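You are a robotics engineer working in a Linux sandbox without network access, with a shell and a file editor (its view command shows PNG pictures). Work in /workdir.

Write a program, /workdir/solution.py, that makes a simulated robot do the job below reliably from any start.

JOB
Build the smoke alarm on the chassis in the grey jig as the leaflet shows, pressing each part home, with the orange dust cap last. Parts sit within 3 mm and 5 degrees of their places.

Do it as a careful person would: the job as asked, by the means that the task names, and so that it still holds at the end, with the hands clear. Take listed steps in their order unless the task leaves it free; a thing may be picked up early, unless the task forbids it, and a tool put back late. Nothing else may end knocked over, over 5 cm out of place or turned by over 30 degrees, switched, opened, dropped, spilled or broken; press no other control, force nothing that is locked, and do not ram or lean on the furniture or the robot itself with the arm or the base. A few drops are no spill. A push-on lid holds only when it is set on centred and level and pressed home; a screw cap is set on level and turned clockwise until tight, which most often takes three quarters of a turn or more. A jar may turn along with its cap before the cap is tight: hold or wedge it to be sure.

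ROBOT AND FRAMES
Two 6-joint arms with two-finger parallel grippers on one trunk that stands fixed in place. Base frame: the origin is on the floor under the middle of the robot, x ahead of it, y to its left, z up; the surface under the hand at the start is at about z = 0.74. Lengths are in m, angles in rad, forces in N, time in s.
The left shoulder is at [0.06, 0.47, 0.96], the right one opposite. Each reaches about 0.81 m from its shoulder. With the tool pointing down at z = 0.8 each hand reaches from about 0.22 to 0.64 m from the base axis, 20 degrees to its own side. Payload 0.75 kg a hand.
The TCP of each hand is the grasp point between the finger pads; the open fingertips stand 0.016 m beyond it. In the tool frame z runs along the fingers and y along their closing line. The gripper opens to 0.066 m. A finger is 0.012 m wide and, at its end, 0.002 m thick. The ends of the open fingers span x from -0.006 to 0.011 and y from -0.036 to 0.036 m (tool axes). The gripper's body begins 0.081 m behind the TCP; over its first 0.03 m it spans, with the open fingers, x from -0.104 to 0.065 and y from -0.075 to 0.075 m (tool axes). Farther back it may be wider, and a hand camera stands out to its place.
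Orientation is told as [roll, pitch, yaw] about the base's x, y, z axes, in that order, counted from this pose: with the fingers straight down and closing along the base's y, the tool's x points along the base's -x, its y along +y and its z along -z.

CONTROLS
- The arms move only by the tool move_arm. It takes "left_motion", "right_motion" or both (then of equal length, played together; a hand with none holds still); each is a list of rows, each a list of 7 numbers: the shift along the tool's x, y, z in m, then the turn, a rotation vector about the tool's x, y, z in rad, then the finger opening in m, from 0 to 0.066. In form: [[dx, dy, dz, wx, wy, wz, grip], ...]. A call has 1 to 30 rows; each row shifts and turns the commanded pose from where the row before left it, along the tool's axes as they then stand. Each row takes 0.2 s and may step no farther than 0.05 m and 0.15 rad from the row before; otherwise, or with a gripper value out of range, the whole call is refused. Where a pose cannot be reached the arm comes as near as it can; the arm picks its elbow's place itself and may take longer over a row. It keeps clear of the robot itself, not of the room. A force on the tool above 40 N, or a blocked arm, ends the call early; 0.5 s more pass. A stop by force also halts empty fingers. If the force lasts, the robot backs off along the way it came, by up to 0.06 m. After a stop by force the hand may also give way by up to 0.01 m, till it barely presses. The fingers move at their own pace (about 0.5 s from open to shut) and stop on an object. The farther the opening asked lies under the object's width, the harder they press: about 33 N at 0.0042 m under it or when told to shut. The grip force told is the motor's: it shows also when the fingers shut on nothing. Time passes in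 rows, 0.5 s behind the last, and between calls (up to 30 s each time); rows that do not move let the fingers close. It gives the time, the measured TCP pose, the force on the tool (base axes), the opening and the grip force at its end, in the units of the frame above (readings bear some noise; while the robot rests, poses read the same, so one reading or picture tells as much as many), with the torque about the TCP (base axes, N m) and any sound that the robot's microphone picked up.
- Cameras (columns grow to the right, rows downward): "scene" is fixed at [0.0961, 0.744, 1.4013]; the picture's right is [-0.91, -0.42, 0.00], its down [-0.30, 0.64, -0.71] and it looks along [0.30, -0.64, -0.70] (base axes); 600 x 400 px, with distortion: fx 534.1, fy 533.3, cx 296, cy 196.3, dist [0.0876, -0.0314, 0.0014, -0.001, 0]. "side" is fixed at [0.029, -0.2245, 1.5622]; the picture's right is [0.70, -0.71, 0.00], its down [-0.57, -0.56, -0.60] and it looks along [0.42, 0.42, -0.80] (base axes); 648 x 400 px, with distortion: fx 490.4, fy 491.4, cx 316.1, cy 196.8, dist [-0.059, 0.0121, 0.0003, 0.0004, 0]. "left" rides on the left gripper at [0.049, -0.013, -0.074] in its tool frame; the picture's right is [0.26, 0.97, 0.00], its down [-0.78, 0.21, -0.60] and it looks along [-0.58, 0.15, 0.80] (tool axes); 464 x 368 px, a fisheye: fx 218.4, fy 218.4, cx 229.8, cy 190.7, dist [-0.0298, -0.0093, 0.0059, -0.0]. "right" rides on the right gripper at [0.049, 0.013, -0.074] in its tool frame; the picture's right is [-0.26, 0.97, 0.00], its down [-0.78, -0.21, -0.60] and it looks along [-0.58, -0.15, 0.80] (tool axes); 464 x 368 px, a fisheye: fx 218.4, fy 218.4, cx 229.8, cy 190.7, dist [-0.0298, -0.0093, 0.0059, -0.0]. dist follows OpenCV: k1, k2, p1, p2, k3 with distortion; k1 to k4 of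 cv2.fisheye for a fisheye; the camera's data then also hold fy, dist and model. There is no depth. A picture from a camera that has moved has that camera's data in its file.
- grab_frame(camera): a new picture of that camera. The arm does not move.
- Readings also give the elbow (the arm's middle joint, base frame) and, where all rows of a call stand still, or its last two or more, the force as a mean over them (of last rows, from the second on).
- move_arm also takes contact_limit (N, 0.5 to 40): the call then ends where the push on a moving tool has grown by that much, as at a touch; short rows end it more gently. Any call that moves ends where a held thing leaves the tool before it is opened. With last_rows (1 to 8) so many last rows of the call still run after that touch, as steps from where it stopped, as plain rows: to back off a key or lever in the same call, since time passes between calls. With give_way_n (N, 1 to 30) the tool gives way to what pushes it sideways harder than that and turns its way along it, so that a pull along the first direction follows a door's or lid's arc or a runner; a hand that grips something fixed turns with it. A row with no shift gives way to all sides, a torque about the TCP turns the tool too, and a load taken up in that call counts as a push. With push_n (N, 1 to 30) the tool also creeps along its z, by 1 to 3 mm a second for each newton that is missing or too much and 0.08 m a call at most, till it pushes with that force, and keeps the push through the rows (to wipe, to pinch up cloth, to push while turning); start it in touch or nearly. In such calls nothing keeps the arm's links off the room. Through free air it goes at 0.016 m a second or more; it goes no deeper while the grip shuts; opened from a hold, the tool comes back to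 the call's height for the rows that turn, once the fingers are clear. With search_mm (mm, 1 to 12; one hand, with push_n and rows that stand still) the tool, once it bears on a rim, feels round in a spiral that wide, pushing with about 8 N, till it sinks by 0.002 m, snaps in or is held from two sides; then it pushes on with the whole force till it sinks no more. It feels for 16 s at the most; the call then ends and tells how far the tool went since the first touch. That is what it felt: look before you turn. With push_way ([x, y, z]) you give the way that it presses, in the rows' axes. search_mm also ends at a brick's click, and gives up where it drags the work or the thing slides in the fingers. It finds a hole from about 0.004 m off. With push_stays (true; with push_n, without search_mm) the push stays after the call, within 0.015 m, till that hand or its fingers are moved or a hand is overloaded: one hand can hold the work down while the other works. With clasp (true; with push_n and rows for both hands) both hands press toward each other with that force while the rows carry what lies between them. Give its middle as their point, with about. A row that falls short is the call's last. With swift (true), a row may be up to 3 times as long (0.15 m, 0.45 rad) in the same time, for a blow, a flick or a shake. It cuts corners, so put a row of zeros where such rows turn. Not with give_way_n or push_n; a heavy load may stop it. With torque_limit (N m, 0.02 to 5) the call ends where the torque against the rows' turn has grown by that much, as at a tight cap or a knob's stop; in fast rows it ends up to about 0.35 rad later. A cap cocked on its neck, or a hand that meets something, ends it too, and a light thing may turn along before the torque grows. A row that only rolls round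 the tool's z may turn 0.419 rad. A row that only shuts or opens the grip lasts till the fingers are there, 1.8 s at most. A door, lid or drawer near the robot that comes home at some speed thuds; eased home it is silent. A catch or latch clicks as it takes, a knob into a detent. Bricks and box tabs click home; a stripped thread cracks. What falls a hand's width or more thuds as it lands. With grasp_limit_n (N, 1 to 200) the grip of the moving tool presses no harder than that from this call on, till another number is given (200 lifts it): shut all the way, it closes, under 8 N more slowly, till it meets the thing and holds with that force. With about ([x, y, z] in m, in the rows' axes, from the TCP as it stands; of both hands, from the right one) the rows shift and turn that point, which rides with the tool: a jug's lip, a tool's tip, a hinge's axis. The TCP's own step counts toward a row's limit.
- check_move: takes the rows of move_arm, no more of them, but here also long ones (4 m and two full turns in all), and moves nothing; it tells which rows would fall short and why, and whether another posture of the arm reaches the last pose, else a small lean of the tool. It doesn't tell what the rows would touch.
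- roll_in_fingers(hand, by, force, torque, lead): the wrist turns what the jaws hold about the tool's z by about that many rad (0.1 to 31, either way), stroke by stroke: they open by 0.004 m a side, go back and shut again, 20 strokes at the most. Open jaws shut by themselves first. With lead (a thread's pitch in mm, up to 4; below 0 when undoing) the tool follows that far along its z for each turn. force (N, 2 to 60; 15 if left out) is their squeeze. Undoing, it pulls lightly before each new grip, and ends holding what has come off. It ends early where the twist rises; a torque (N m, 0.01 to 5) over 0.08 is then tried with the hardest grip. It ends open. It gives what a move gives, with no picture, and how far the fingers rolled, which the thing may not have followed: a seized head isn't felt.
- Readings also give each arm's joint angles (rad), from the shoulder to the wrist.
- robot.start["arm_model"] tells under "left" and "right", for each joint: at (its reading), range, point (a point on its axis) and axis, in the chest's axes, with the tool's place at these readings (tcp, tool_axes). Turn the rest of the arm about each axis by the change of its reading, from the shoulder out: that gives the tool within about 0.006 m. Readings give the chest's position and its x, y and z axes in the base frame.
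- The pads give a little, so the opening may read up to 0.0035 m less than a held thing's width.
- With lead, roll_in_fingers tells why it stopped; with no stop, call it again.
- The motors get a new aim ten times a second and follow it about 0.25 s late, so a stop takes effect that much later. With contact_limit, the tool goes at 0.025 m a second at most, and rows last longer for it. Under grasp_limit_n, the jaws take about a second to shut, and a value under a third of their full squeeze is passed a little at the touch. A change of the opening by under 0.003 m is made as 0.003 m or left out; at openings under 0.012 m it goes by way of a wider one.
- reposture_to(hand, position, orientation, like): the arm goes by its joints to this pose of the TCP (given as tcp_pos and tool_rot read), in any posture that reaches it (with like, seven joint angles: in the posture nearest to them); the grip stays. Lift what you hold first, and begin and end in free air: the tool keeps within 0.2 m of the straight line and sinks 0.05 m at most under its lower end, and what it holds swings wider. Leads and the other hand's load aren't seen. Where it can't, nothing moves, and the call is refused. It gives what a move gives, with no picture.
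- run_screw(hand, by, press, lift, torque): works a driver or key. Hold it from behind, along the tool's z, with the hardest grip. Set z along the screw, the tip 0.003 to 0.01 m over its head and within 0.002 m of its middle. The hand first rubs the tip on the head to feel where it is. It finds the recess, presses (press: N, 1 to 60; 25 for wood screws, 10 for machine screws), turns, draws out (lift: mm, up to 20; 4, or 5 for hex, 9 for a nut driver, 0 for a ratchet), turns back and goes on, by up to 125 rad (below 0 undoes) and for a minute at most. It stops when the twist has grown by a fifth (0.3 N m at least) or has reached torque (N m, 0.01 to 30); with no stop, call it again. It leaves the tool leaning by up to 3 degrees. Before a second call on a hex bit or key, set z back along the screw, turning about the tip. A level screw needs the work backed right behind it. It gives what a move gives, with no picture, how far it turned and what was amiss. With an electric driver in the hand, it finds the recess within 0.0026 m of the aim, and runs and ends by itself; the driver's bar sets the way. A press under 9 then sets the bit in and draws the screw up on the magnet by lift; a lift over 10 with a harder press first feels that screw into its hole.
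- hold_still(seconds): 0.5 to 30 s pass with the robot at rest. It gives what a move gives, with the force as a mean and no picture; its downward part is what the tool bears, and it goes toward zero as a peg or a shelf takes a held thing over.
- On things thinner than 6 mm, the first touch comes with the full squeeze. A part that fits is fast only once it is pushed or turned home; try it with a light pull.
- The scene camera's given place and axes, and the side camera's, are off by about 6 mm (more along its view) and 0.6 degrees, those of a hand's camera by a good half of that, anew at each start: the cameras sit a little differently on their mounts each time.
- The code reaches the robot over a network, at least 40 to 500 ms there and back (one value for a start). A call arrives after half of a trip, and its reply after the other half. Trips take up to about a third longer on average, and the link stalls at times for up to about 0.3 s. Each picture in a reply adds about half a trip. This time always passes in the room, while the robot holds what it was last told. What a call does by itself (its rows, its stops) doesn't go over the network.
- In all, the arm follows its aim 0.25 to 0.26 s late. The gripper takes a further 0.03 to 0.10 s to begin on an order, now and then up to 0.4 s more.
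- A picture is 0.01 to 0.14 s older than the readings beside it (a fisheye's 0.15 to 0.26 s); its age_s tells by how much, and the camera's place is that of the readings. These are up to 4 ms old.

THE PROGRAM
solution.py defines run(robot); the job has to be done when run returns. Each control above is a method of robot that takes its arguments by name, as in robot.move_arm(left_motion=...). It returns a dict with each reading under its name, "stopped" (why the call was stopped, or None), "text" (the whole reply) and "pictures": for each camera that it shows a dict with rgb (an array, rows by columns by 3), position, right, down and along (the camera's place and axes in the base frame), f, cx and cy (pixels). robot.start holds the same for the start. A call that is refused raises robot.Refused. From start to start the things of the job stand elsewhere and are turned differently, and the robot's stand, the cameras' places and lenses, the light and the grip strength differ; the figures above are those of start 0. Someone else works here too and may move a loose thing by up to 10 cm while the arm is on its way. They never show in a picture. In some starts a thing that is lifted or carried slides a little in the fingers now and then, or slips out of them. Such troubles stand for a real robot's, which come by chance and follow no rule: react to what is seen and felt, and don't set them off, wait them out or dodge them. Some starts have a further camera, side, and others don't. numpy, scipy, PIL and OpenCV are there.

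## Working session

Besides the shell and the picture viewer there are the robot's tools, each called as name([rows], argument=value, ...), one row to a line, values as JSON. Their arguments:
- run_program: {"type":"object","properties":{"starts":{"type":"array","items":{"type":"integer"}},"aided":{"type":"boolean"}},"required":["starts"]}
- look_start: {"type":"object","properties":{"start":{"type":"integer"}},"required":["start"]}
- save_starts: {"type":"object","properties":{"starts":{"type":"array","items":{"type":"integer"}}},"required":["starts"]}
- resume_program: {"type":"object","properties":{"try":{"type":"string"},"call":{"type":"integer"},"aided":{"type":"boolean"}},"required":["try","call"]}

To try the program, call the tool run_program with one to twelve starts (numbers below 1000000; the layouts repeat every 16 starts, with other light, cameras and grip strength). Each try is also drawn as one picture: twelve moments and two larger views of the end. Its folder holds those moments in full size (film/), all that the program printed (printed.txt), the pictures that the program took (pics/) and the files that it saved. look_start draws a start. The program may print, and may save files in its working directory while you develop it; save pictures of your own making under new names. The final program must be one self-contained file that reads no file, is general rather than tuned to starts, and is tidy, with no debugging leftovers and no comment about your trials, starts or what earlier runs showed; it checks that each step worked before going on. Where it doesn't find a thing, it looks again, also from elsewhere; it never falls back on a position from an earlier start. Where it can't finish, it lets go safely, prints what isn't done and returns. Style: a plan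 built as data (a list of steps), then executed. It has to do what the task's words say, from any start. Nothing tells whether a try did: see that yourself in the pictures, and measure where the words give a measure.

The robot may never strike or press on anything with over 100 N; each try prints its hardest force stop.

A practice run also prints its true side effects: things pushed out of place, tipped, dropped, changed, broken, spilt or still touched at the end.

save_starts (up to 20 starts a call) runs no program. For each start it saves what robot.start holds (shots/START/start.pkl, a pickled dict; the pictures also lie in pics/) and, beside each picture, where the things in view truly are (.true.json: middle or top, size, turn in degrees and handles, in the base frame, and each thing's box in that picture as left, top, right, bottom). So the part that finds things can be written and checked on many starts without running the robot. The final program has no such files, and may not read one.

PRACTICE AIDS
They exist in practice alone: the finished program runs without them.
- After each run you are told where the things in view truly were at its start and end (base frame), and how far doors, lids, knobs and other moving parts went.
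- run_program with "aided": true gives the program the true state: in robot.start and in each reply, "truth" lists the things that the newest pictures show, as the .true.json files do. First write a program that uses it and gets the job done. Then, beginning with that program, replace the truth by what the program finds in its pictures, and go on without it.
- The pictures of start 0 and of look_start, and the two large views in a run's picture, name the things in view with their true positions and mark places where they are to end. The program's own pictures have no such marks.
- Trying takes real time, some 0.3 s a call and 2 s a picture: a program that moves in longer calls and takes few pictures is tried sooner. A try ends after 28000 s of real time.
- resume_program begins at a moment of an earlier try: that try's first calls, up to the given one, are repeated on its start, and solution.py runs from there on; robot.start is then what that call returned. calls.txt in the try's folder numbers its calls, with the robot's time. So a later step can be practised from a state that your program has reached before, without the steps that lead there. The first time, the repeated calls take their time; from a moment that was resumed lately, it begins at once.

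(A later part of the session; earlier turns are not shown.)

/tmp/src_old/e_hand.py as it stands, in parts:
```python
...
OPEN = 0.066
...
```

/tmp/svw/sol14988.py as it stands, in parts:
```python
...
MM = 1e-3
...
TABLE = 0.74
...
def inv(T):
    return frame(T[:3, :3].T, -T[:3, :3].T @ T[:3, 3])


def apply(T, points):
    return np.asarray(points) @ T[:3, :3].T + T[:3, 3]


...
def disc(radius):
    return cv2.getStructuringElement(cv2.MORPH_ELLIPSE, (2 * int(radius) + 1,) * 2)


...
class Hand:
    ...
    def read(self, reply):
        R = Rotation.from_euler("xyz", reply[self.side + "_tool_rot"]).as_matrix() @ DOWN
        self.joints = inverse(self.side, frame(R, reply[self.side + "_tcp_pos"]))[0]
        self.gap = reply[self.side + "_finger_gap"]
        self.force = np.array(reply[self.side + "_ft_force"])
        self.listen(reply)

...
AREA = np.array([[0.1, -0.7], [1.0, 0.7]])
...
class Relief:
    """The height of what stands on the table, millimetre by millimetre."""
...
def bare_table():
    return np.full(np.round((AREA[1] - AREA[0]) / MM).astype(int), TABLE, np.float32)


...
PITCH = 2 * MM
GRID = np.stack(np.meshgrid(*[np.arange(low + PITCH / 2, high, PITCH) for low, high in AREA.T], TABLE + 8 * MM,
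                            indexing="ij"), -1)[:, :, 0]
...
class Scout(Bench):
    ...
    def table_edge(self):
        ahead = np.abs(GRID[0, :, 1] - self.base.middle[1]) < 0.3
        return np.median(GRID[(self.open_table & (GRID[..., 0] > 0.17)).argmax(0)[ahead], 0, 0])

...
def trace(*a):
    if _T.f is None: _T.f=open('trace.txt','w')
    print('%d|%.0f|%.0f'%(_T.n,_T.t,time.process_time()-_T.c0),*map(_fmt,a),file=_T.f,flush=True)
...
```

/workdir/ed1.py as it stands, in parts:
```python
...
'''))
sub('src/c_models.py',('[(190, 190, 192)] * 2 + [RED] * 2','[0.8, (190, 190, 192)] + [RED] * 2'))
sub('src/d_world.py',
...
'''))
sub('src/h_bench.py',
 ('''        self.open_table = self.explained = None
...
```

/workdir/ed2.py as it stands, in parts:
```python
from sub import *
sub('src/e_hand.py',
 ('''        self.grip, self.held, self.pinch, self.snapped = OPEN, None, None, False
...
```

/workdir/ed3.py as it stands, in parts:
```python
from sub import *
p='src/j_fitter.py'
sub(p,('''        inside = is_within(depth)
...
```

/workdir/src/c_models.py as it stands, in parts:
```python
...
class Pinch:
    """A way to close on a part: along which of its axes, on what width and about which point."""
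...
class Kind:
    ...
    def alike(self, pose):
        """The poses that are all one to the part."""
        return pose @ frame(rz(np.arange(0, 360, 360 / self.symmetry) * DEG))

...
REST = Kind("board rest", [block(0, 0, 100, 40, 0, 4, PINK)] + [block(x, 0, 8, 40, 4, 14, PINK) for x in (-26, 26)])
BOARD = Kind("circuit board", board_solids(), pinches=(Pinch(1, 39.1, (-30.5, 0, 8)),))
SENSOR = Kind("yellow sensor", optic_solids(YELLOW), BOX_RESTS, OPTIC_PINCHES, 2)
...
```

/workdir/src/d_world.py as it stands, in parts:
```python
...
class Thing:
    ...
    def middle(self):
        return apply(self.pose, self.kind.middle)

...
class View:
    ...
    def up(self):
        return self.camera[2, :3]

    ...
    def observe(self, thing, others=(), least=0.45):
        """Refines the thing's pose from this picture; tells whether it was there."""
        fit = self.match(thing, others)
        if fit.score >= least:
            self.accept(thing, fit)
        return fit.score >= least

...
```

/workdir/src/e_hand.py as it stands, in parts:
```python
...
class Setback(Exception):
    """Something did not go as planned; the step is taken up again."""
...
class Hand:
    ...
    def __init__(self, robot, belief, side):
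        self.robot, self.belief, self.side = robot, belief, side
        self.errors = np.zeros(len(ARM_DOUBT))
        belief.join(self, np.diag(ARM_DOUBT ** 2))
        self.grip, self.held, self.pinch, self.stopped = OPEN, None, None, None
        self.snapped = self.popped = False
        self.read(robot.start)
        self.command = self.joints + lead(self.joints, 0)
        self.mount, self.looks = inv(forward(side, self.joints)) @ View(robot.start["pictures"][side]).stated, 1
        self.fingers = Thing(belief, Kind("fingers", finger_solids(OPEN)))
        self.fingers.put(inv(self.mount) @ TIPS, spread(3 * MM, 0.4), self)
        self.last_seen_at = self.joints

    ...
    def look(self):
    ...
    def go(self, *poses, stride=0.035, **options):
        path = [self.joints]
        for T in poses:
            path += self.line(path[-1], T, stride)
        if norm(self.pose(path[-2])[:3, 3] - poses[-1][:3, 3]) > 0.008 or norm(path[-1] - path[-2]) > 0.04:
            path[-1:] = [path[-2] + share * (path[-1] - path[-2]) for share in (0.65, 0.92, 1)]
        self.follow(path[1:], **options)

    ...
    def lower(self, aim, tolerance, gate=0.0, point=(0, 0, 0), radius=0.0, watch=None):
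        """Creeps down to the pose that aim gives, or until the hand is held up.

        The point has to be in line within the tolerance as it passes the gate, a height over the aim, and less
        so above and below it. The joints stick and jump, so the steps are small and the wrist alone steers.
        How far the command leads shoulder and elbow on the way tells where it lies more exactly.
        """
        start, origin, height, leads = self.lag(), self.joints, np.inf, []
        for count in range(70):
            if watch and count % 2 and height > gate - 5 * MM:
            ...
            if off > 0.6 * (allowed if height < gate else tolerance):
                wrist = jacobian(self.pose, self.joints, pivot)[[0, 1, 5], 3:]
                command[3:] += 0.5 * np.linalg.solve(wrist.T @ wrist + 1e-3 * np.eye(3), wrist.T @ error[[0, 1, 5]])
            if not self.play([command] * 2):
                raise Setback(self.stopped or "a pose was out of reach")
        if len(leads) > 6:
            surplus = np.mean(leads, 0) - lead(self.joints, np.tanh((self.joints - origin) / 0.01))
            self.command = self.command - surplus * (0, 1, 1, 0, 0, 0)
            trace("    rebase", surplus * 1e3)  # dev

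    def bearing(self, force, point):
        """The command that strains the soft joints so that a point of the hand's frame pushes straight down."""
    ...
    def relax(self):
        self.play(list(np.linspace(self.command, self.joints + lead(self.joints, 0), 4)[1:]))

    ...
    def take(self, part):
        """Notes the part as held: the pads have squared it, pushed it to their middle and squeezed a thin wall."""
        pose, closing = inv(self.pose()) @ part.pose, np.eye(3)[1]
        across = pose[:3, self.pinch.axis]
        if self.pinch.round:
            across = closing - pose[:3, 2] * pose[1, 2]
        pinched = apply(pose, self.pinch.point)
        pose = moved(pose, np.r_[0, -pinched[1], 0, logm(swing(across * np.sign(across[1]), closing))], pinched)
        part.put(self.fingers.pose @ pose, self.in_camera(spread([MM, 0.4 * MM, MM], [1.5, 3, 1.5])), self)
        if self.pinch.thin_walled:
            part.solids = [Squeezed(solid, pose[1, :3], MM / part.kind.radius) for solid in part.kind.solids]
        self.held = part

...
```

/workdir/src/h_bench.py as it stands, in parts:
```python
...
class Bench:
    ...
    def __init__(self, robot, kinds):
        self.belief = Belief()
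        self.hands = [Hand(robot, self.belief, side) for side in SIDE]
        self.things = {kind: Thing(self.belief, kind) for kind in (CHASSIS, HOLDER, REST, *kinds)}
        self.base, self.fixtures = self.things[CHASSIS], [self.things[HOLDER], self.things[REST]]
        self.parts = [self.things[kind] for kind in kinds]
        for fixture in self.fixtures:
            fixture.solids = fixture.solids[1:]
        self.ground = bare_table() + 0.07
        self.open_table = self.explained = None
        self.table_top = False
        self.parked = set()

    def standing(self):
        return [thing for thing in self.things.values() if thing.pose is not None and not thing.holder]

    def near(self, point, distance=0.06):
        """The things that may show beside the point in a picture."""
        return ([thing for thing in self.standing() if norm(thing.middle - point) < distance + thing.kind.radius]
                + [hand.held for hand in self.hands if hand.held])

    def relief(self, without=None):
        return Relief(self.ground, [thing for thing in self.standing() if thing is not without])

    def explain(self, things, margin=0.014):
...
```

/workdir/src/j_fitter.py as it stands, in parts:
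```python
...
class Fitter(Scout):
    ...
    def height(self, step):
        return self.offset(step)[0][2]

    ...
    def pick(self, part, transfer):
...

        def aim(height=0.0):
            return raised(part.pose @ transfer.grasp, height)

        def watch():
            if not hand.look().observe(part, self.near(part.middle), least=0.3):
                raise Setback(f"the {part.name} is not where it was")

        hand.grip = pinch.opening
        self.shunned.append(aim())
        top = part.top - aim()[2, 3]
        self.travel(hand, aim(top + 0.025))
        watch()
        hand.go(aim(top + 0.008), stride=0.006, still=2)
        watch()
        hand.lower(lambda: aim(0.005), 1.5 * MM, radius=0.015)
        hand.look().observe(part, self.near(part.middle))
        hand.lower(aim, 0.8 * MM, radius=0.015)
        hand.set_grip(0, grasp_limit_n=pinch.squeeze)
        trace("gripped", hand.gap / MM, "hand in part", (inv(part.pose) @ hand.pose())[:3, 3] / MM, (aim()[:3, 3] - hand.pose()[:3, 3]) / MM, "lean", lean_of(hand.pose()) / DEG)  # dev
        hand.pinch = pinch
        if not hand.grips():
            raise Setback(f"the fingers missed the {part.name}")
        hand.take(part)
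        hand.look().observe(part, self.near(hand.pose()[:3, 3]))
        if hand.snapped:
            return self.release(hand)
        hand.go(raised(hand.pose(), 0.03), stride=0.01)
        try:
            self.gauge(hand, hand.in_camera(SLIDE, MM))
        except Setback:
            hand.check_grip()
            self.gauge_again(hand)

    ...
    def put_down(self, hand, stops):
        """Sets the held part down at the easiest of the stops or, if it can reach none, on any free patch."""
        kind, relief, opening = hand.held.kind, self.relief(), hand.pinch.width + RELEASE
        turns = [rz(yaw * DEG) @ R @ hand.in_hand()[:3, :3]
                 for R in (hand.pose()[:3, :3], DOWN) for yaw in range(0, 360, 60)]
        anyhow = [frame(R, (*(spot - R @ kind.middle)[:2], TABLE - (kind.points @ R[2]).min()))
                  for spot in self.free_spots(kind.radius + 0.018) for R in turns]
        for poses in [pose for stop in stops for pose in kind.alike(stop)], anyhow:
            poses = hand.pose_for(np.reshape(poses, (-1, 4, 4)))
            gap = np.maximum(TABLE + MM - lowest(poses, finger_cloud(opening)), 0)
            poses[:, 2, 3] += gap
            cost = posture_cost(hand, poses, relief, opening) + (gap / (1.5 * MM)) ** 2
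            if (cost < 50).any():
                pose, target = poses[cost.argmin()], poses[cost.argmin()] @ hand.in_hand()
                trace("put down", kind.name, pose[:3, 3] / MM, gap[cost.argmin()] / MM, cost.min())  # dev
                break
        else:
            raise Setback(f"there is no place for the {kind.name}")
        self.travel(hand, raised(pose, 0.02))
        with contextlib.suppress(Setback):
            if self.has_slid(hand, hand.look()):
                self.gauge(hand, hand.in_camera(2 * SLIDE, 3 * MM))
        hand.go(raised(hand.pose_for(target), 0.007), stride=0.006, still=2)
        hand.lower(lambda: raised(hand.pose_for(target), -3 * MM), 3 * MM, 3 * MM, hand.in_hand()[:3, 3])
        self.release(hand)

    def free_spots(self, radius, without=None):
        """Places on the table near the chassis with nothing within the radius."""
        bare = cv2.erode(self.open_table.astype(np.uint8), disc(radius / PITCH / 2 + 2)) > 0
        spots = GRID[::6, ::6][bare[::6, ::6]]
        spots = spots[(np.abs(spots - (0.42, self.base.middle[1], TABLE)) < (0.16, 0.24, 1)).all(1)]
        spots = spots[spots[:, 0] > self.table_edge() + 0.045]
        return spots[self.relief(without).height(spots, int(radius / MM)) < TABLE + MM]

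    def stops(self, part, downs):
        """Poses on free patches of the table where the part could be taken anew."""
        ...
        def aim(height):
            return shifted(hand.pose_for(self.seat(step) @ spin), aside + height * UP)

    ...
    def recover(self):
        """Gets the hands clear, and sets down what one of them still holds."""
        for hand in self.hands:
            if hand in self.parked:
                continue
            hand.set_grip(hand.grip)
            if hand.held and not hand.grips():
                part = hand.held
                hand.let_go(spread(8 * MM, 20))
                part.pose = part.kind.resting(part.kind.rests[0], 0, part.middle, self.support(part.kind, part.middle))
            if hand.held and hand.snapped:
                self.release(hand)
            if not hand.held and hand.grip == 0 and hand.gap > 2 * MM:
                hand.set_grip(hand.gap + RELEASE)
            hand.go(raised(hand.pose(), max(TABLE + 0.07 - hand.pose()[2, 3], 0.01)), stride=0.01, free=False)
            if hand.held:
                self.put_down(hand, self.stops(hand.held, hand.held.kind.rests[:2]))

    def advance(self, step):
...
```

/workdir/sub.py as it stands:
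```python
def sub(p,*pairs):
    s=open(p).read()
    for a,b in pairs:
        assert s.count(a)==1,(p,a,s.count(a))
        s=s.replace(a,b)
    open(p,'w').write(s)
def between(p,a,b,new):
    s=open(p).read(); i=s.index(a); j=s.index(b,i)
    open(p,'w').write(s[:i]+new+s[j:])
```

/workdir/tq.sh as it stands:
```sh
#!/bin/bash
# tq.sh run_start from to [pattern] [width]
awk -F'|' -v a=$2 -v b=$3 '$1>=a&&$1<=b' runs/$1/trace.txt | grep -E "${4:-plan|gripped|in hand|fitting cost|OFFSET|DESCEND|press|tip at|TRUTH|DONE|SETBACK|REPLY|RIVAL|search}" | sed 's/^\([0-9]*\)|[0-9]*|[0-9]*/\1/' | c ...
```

View /workdir/v/a.png

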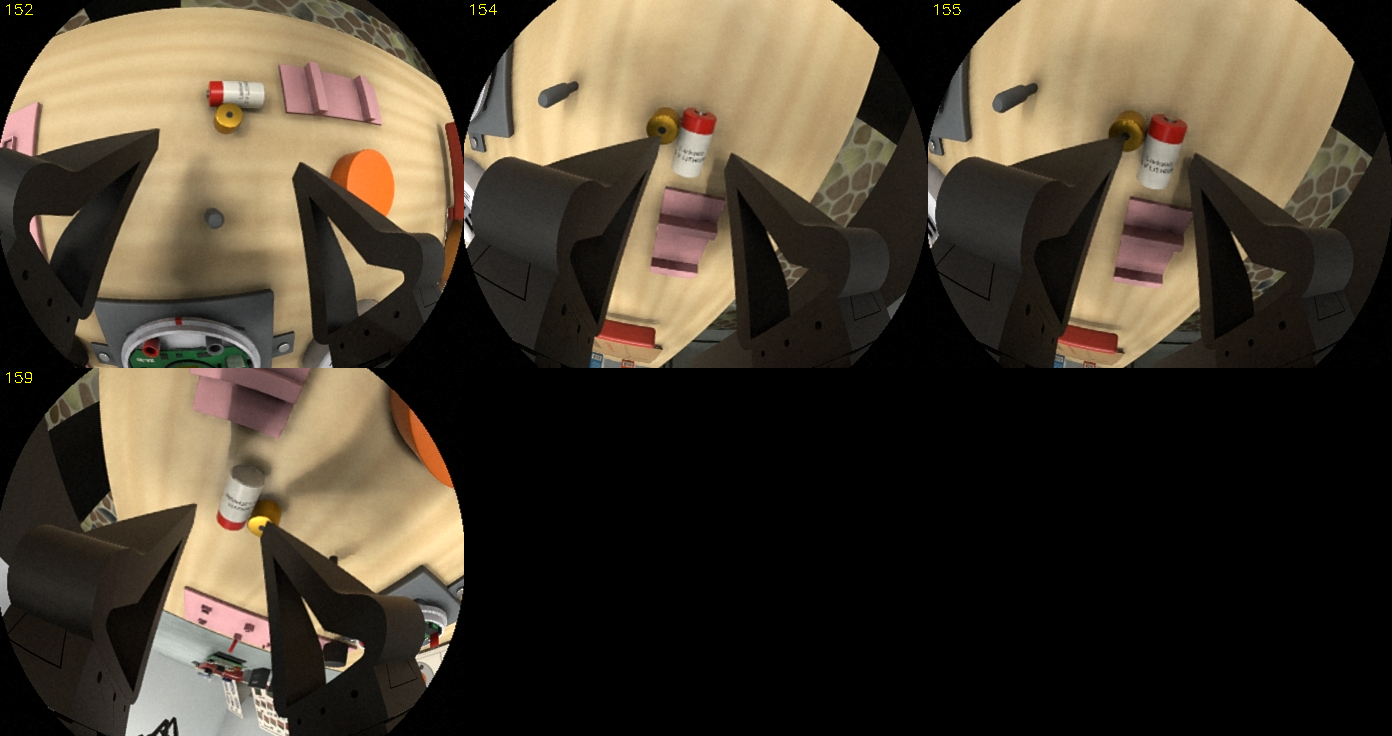

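```bash
cd /workdir && ./tq.sh 035_start80 252 340 'plan|gripped|in hand|fitting|SETBACK|TRUTH|REPLY|DEPTH|DESCEND|search|DEEP|DONE|put down|rub' 135 | uniq | head -80
```

```text
252 DEPTH [0.73 -0.49 0.19] False
254 TRUTH insect screen [521 140 34] -63 0 est-truth [0.9 -0.2 1.5] z axis [-0.01 0 1]
254 DONE insect screen False
254 TRUTH insect screen [521 140 34] -63 0 est-truth [0 0 -0] z axis [0 0 1]
256 TRUTH light pipe [418 -72 21] 91 0 est-truth [-5.6 4 0.5] z axis [-0 -0 1]
256 plan light pipe left cost 1.94 0.69 via False
259 gripped 4.4 hand in part [1.67 -0.79 18.8] [-1.19 -0.04 -0.11] lean 22.62
261 in hand [-3.71 -0.45 -6.24] [-0.36 0 -0.93] 4.4
261 fitting cost 2.5 lean 21.3
263 in hand [-3.99 -0.5 -6.86] [-0.32 0 -0.95] 4.2
265 DESCEND [0 0 0]
278 DEPTH [2.06 -1.82 14.99] False
278 rub 4 [-0.5 0.4 6.5] False
279 DEPTH [1.63 -2.49 14.88] False
280 DEPTH [-3.04 -3.33 5.64] False
281 in hand [-5.16 -0.53 -10.06] [-0.24 0 -0.97] 4.2
281 fitting cost 6.85 lean 14.15
281 REPLY stopped in row 4 (left hand): the held thing left the tool; the commanded pose is now the measured one
281 SETBACK stopped in row 4 (left hand): the held thing left the tool; the commanded pose is now the measured one 
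286 search light pipe [[0.12 [491 115 748]] [0.11 [447 265 748]] [0.08 [491 115 748]]]
296 search light pipe [[0.86 [623 -75 748]] [0.85 [623 -75 748]] [0.47 [625 -59 748]] [0.47 [625 -59 748]] [0.43 [623 -91 748]] [0.43 [
298 TRUTH light pipe [624 -71 3] 176 90 est-truth [-1.4 0.8 -0.1] z axis [0.12 0.99 -0]
298 plan light pipe right cost 60.7 15.03 via [305 105 742.9]
301 gripped 4.6 hand in part [1.67 -0.82 18.66] [0.12 0.76 0.72] lean 37.53
303 in hand [0.89 -0.55 1.51] [0.78 -0 0.62] 4.6
303 put down light pipe [305.46 108.86 745.28] 1.68 4.49
306 TRUTH light pipe [304 106 3] -179 90 est-truth [0.6 2.6 -0.1] z axis [-0.02 1 -0]
306 plan light pipe left cost 46.09 2.95 via [425 105 742.9]
309 gripped 4.4 hand in part [0.21 0.58 21.18] [-0.29 -0.18 0.54] lean 10.16
311 in hand [-0.65 -0.13 -0.91] [0.99 -0 0.11] 4.4
311 put down light pipe [420.49 100.68 742.06] 0 0.66
311 REPLY stopped in row 18 (left hand): the held thing left the tool; the commanded pose is now the measured one
311 SETBACK stopped in row 18 (left hand): the held thing left the tool; the commanded pose is now the measured one 
313 TRUTH light pipe [422 89 3] 13 90 est-truth [-0.4 1.9 -0.1] z axis [-0.2 0.98 -0]
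313 plan light pipe left cost 11.1 6.18 via False
316 gripped 4.4 hand in part [-1.34 -1.97 21.7] [1.17 0.97 -0.54] lean 45.34
318 in hand [-2.21 -0 -0.2] [0.69 -0 -0.72] 4.4
318 fitting cost 4.7 lean 44.07
320 in hand [-3.41 -0.06 0.29] [0.68 -0 -0.73] 4.4
322 DESCEND [0 0 0]
338 DEPTH [-0.6 0.15 1.12] False
339 DEEP? [0.55 0.06] 40.66
339 TRUTH light pipe [486 121 32] -59 0 est-truth [-0.3 0.1 12.6] z axis [-0 -0 1]
340 DEEP? [0.71 0.12] 42.03
340 TRUTH light pipe [486 121 32] -59 0 est-truth [-0.3 0.1 12.6] z axis [-0 -0 1]
340 DONE light pipe False
340 TRUTH light pipe [486 121 32] -59 0 est-truth [-0.3 0.1 0.2] z axis [-0 -0 1]
```

```bash
cd /workdir && ./tq.sh 035_start88 118 225 'plan|gripped|in hand|fitting|SETBACK|TRUTH|REPLY|DEPTH|DESCEND|search|DEEP|DONE|put down|rub|tip at|SEEN' 125 | uniq | head -110
```

```text
119 in hand [0.8 -0.81 -7.8] [0.45 -0.04 -0.89] 10.8
121 DESCEND [0 0 0]
145 DEPTH [-1.05 0.41 4.11] False
145 rub 4 [0.7 0.9 9.3] False
146 DEPTH [-1.02 0.42 4.06] False
147 DEPTH [-1 0.39 3.95] False
147 rub 4 [-0.1 -1.6 8.9] False
148 DEPTH [-0.99 0.4 3.97] False
149 DEPTH [-0.96 0.4 4.05] False
150 in hand [3 -1.18 -11.55] [0.46 -0.08 -0.89] 10.8
150 fitting cost 131.91 lean 27.23
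150 SETBACK the blue emitter cannot go in as it is held 
150 put down blue emitter [433.72 -292.07 744.23] 5.93 16.97
152 in hand [4.3 -1.56 -13.9] [0.45 -0.11 -0.88] 10.8
154 TRUTH blue emitter [433 -294 8] -68 0 est-truth [3 0.1 0] z axis [0 -0 1]
154 plan blue emitter right cost 4.37 1.25 via False
157 gripped 10.8 hand in part [-0.38 -1.59 7.13] [-0.12 0.36 0.5] lean 19.29
159 in hand [-0.59 0.09 -3.08] [-0.31 -0 -0.95] 10.8
159 fitting cost 3.23 lean 17.65
161 DESCEND [0 0 0]
178 REPLY heard: snap
179 DEPTH [0.39 0.39 0.32] True
179 DONE blue emitter True
179 TRUTH blue emitter [526 -60 30] -90 0 est-truth [0.7 -0.1 0.3] z axis [0.01 0 1]
181 TRUTH cell [380 -313 8] 89 91 est-truth [4.7 -2.5 0] z axis [0.86 0.5 -0]
181 plan cell right cost 5.23 2.34 via False
184 gripped 15.2 hand in part [-0.51 0.09 0.37] [-0.05 -0.63 0.09] lean 20.9
186 in hand [1.28 -0.2 0.54] [0.97 0.01 0.23] 15.2
186 fitting cost 2.79 lean 19.45
188 DESCEND [0 0 0]
201 REPLY heard: snap
202 DEPTH [-0.51 0.15 -1.26] True
202 DONE cell True
202 TRUTH cell [520 -29 31] 91 120 est-truth [0.4 0.4 0.3] z axis [1 -0.01 -0.01]
206 TRUTH horn [326 -135 8] 85 91 est-truth [3.7 -3.5 0] z axis [-1 0.08 -0]
206 plan horn right cost 20.31 6.59 via [437 -291 747]
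206 REPLY right hand out of reach, approached as far as the arm can: row 18 (row 18: the arm would meet the robot's body; sho
206 SETBACK a hand did not get where it was sent 
210 TRUTH horn [326 -135 8] 85 91 est-truth [2.7 -3.2 0] z axis [-1 0.07 0]
210 plan horn right cost 20.84 0.23 via [305 -183 748]
213 gripped 14.3 hand in part [0.72 4.34 7.53] [-1.03 -0.62 1.84] lean 0.55
215 in hand [-1.44 -0.31 -4.95] [-1 0 0.03] 14.3
215 put down horn [304.81 -182.7 743] 0 0.01
220 TRUTH horn [302 -182 8] -24 91 est-truth [3.1 -2.5 -0] z axis [0.37 0.93 -0]
220 plan horn right cost 13.6 1.9 via [437 -291 747]
223 gripped 14.4 hand in part [0.02 1.53 7.14] [-0.13 -0.26 -0.35] lean 41.55
225 in hand [-0.3 -0.16 -2.44] [-0.75 0 -0.66] 14.4
225 put down horn [435.52 -290.32 746.65] 0 4.22
```

```bash
cd /workdir && cat > t70.py <<'E'
import glob,re,sys
import numpy as np
for f in sorted(glob.glob('runs/03[1-5]_*/trace.txt')):
    L=open(f).read().split('\n'); name=''
    for i,l in enumerate(L):
        if ' plan ' in l: name=l.split('plan ')[1][:14]
        if ' gripped ' in l:
            v=re.findall(r'\[([^\]]*)\]',l); z=float(v[1].split()[2])
            # the two lowers
            C=[];j=i-1
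            while ' plan ' not in L[j]:
                if ' creep ' in L[j]: C.append(L[j])
                j-=1
            C=C[::-1]
            st=[k for k,c in enumerate(C) if ' creep 0 ' in c]
            if len(st)<2: continue
            def last(c):
                w=re.findall(r'\[([^\]]*)\]',c); return float(w[0].split()[2]), np.array(w[1].split(),float)
            h1,l1=last(C[st[1]-1]); h2,l2=last(C[-1])
            held1=l1[2]<-8 or np.hypot(*l1[:2])>12; held2=l2[2]<-8 or np.hypot(*l2[:2])>12
            if held1 or held2 or abs(z)>2.2:
                nxt=[x for x in L[i+1:i+400] if re.search('SETBACK|DONE|put down',x)][:1]
                print(f[5:16],l.split('|')[0],name,'z',z,'h1',h1,held1,'h2',h2,held2,nxt[0].split(' ',1)[1][:50] if nxt else '')
E
python t70.py; grep -h gripped runs/03[1-5]_*/trace.txt | wc -l
```

```text
031_start61 175 smoke chamber  z 2.42 h1 -0.3 False h2 -2.5 False put down smoke chamber [388.97 93.22 750.96] 0 1.1
031_start62 280 horn left cost z 0.43 h1 12.6 True h2 -0.3 False SETBACK the horn has turned in the fingers 
031_start68 313 insect screen  z 3.6 h1 -0.5 False h2 -2.9 False DONE insect screen False
031_start69 139 cell left cost z 2.23 h1 0.4 False h2 -2.2 False DONE cell True
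031_start69 211 insect screen  z 2.71 h1 0.5 False h2 -2.4 False DONE insect screen False
031_start69 294 cover left cos z 2.51 h1 0.1 False h2 -0.2 False DONE cover True
031_start70 52 yellow sensor  z 2.88 h1 -0.1 False h2 -2.6 False put down yellow sensor [329.04 36.75 741.45] 2.09 
031_start71 30 circuit board  z 2.47 h1 0.3 False h2 -2.4 False SETBACK the circuit board cannot go in as it is he
035_start80 124 blue emitter l z -0.38 h1 0.1 False h2 0.7 True put down blue emitter [292.89 225.19 753.88] 0 4.0
035_start81 30 circuit board  z 3.29 h1 0.3 False h2 -2.9 False SETBACK the circuit board cannot go in as it is he
035_start81 59 yellow sensor  z -4.88 h1 -0.1 False h2 4.7 True put down yellow sensor [268.89 137.72 747.39] 0 1.
035_start81 103 blue emitter l z 2.21 h1 0.2 False h2 -2.1 False put down blue emitter [267.96 141.43 744.31] 0 0.1
035_start81 150 cell left cost z -9.1 h1 2.3 True h2 6.9 True SETBACK the fingers missed the cell 
035_start81 155 cell left cost z -7.76 h1 2.2 True h2 6.9 True SETBACK the fingers missed the cell 
035_start81 328 cover left cos z 2.77 h1 0.4 False h2 -0.9 False DONE cover True
035_start83 30 circuit board  z 3.59 h1 0.2 False h2 -3.8 False SETBACK the circuit board cannot go in as it is he
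035_start84 201 horn left cost z -2.56 h1 -0.6 False h2 -0.6 False put down horn [413.33 -15.25 746.49] 0 0.68
035_start87 291 cover left cos z 2.4 h1 0.1 False h2 -2.4 False DONE cover True
035_start88 331 test plunger r z 2.74 h1 -0.3 False h2 -2.7 False DONE test plunger False
379
```

```bash
cd /workdir && cp -r src src_bak_1300 && cat > e1.py <<'E'
from sub import *
sub('src/c_models.py',('Pinch(1, 39.1, (-30.5, 0, 8))','Pinch(1, 39.1, (-30.5, 0, 9))'))
sub('src/e_hand.py',
('"""Creeps down to the pose that aim gives, or until the hand is held up.','"""Creeps down to the pose that aim gives; tells whether the hand was held up on the way.'),
('''            trace("    rebase", surplus * 1e3)  # dev
''','''            trace("    rebase", surplus * 1e3)  # dev
        return held_up
'''),
('''        self.grip, self.held, self.pinch, self.stopped = OPEN, None, None, None
''','''        self.grip, self.held, self.taken_from, self.pinch, self.stopped = OPEN, None, None, None, None
'''),
('''        pose, closing = inv(self.pose()) @ part.pose, np.eye(3)[1]
''','''        self.taken_from = part.pose
        pose, closing = inv(self.pose()) @ part.pose, np.eye(3)[1]
'''))
sub('src/h_bench.py',
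('''        self.ground = bare_table() + 0.07
''','''        self.ground, self.felt = bare_table() + 0.07, bare_table()
'''),
('''        return Relief(self.ground, [thing for thing in self.standing() if thing is not without])
''','''        return Relief(np.maximum(self.ground, self.felt), [thing for thing in self.standing() if thing is not without])

    def note_snag(self, hand):
        """Enters on the map that the fingertips have come down on something."""
        for tip in apply(hand.pose(), np.outer((-1, 1), (0, hand.gap / 2 + MM, 0))):
            row, column = (tip[:2] - AREA[0]) / MM
            cv2.circle(self.felt, (int(column), int(row)), 4, float(tip[2]), -1)
'''))
sub('src/j_fitter.py',
('''        hand.lower(lambda: aim(0.005), 1.5 * MM, radius=0.015)
        hand.look().observe(part, self.near(part.middle))
        hand.lower(aim, 0.8 * MM, radius=0.015)
''','''        approach(0.005, 1.5 * MM)
        hand.look().observe(part, self.near(part.middle))
        approach(0, 0.8 * MM)
        if hand.pose()[2, 3] < aim()[2, 3] - 2 * MM:
            hand.go(aim(0.005), stride=0.003, still=2)
            approach(0, MM)
'''),
('''        hand.grip = pinch.opening
        self.shunned.append(aim())
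''','''        def approach(height, tolerance):
            held_up = hand.lower(lambda: aim(height), tolerance, radius=0.015)
            if held_up and hand.pose()[2, 3] > aim()[2, 3] + 5 * MM:
                self.note_snag(hand)
                hand.relax()
                raise Setback(f"something is in the way at the {part.name}")

        hand.grip = pinch.opening
        self.shunned.append(aim())
'''),
('''        hand.take(part)
''','''        hand.take(part)
        self.felt = bare_table()
'''),
('''        """Sets the held part down at the easiest of the stops or, if it can reach none, on any free patch."""
''','''        """Sets the held part down at the easiest of the stops, else on any free patch, else where it was taken."""
'''),
('''        for poses in [pose for stop in stops for pose in kind.alike(stop)], anyhow:
''','''        for poses, bound in ([kind.alike(stop) for stop in stops], 50), (anyhow, 50), (hand.taken_from, np.inf):
'''),
('if (cost < 50).any():','if (cost < bound).any():'),
('''        """Places on the table near the chassis with nothing within the radius."""
        bare = cv2.erode(self.open_table.astype(np.uint8), disc(radius / PITCH / 2 + 2)) > 0
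        spots = GRID[::6, ::6][bare[::6, ::6]]
        spots = spots[(np.abs(spots - (0.42, self.base.middle[1], TABLE)) < (0.16, 0.24, 1)).all(1)]
        spots = spots[spots[:, 0] > self.table_edge() + 0.045]
        return spots[self.relief(without).height(spots, int(radius / MM)) < TABLE + MM]
''','''        """Places on the table, if possible near the chassis, with nothing within about the radius."""
        bare = cv2.erode(self.open_table.astype(np.uint8), disc(radius / PITCH / 2 + 2)) > 0
        spots, relief = GRID[::6, ::6][bare[::6, ::6]], self.relief(without)
        spots = spots[spots[:, 0] > self.table_edge() + 0.045]
        off_centre = np.abs((spots - (0.42, self.base.middle[1], TABLE)) / (0.16, 0.24, 1)).max(1)
        for room, area in (radius, 1), (radius, 1.4), (0.75 * radius, 1.4):
            free = spots[(off_centre < area) & (relief.height(spots, int(room / MM)) < TABLE + MM)]
            if len(free):
                break
        return free
'''),
('''            if hand.held:
                self.put_down(hand, self.stops(hand.held, hand.held.kind.rests[:2]))
''','''            if hand.held:
                self.put_down(hand, self.stops(hand.held, hand.held.kind.rests[:2]))
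'''))
E
python e1.py; grep -n "def put\b" -A14 src/d_world.py; grep -n "def put(" -A14 src/*.py | head -40; cat t35.py | head -50
```

```text
74:    def put(self, pose, covariance, holder=None):
75-        if self.kind.symmetry == 2 and not holder:
76-            pose = min(self.kind.alike(pose), key=lambda twin: twin[2, 0] + twin[2, 1])
77-        self.pose, self.holder = pose, holder
78-        self.belief.reset(self, covariance)
79-
80-    def correct(self, change):
81-        if self.pose is not None:
82-            self.pose = moved(self.pose, change, self.middle)
83-
84-    def tie(self, carrier, pose, covariance):
85-        """Takes the thing as fixed to its carrier, at about that pose."""
86-        self.put(pose, spread(0.1, 30))
87-        lever = jacobian(lambda step: moved(carrier.pose, step, carrier.middle), np.zeros(6), self.middle)
88-        J = self.belief.rows((self, np.eye(6)), (carrier, -lever))
src/d_world.py:74:    def put(self, pose, covariance, holder=None):
src/d_world.py-75-        if self.kind.symmetry == 2 and not holder:
src/d_world.py-76-            pose = min(self.kind.alike(pose), key=lambda twin: twin[2, 0] + twin[2, 1])
src/d_world.py-77-        self.pose, self.holder = pose, holder
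src/d_world.py-78-        self.belief.reset(self, covariance)
src/d_world.py-79-
src/d_world.py-80-    def correct(self, change):
src/d_world.py-81-        if self.pose is not None:
src/d_world.py-82-            self.pose = moved(self.pose, change, self.middle)
src/d_world.py-83-
src/d_world.py-84-    def tie(self, carrier, pose, covariance):
src/d_world.py-85-        """Takes the thing as fixed to its carrier, at about that pose."""
src/d_world.py-86-        self.put(pose, spread(0.1, 30))
src/d_world.py-87-        lever = jacobian(lambda step: moved(carrier.pose, step, carrier.middle), np.zeros(6), self.middle)
src/d_world.py-88-        J = self.belief.rows((self, np.eye(6)), (carrier, -lever))
"planner over layouts with true poses"
from sv import *
import time,tr,glob
def truth_job(lay):
    f=f'/tmp/svw/stock{lay}.pkl'; K=pickle.load(open(f if os.path.exists(f) else '/tmp/svw/stock1.pkl','rb'))
    job,views,ex,D=load(K['path'],False); TT=tr.things(lay)
    TT.setdefault('alarm chassis',dict(centre=[.47,.09,.758],yaw=-90,tilt=0))
    for k,th in job.things.items():
        t=TT[NAMES[k]]; c=np.array(t['centre']); R=rz(t['yaw']*DEG)
        if k in(SENSOR,EMITTER): R=R@rx(np.pi/2); R=R@rz(np.pi/2) if abs(c[2]-.746)<5e-4 else R
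        if k is CELL: R=R@rx(-np.pi/2)
        if k is HORN and t['tilt']>80: R=R@rx(np.pi/2)
        P=frame(R,c-R@k.middle)
        if k in(CHASSIS,HOLDER,REST): P=frame(R,[c[0],c[1],TABLE])
        th.put(P,spread(.001,1))
    if os.path.exists(f): job.ground,job.open_table=K['ground'],K['open']
    else: job.ground=bare_table(); job.open_table=GRID[...,0]>0.2
    job.explained=(job.ground[::2,::2]<TABLE+.001)&(GRID[...,0]>0.2)
    return job
if __name__=='__main__':
  lays=[int(a) for a in sys.argv[1].split(',')]
  for a in sys.argv[2:]: exec(a)
  for lay in lays:
    job=truth_job(lay); o=[]; t0=time.time()
    for step in PLAN:
        part=job.things[step.kind]; job.open_table=job.open_table|footprints([part],.014); job.explain([part],.024)
        s=part.name.split()[-1][:4]
        for n in range(5):
            down=part.nearest_rest()[0]
            stops=job.stops(part,[down,part.kind.rests[0],STANDING])
            rel=job.relief(part); T=plan_transfer(job.hands,part,job.seat(step),step.lean,stops,rel,[])
            if T is None: s+=' NONE(%d)'%len(stops); break
            P=part.pose@T.grasp; T.grasp=inv(moved(part.pose,np.r_[0,0,0,S._T.twist*DEG*UP],part.middle))@P; c=posture_cost(T.hand,P[None],rel,T.pinch.opening)[0]
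            s+=' %s%d/%.0f'%(T.hand.side[0],T.pinch.axis,lean_of(P)/DEG)+('!%.0f'%c if c>9 else '')+('t%d'%S._T.twist if S._T.twist else '')
            if T.stop is None:
                Ps=step.kind.alike(job.seat(step))@T.grasp; c=fitting_cost(T.hand,Ps,rel,T.pinch,step.lean)
                s+='>%.0f'%(lean_of(Ps[c.argmin()])/DEG)+('!%.0f'%c.min() if c.min()>9 else ''); break
            part.put(T.stop,spread(.001,1))
        part.put(job.seat(step),spread(.001,1)); part.fitted=True; o.append(s)
    print(lay,'|'.join(o),'%.0fs'%(time.time()-t0),flush=True)
```

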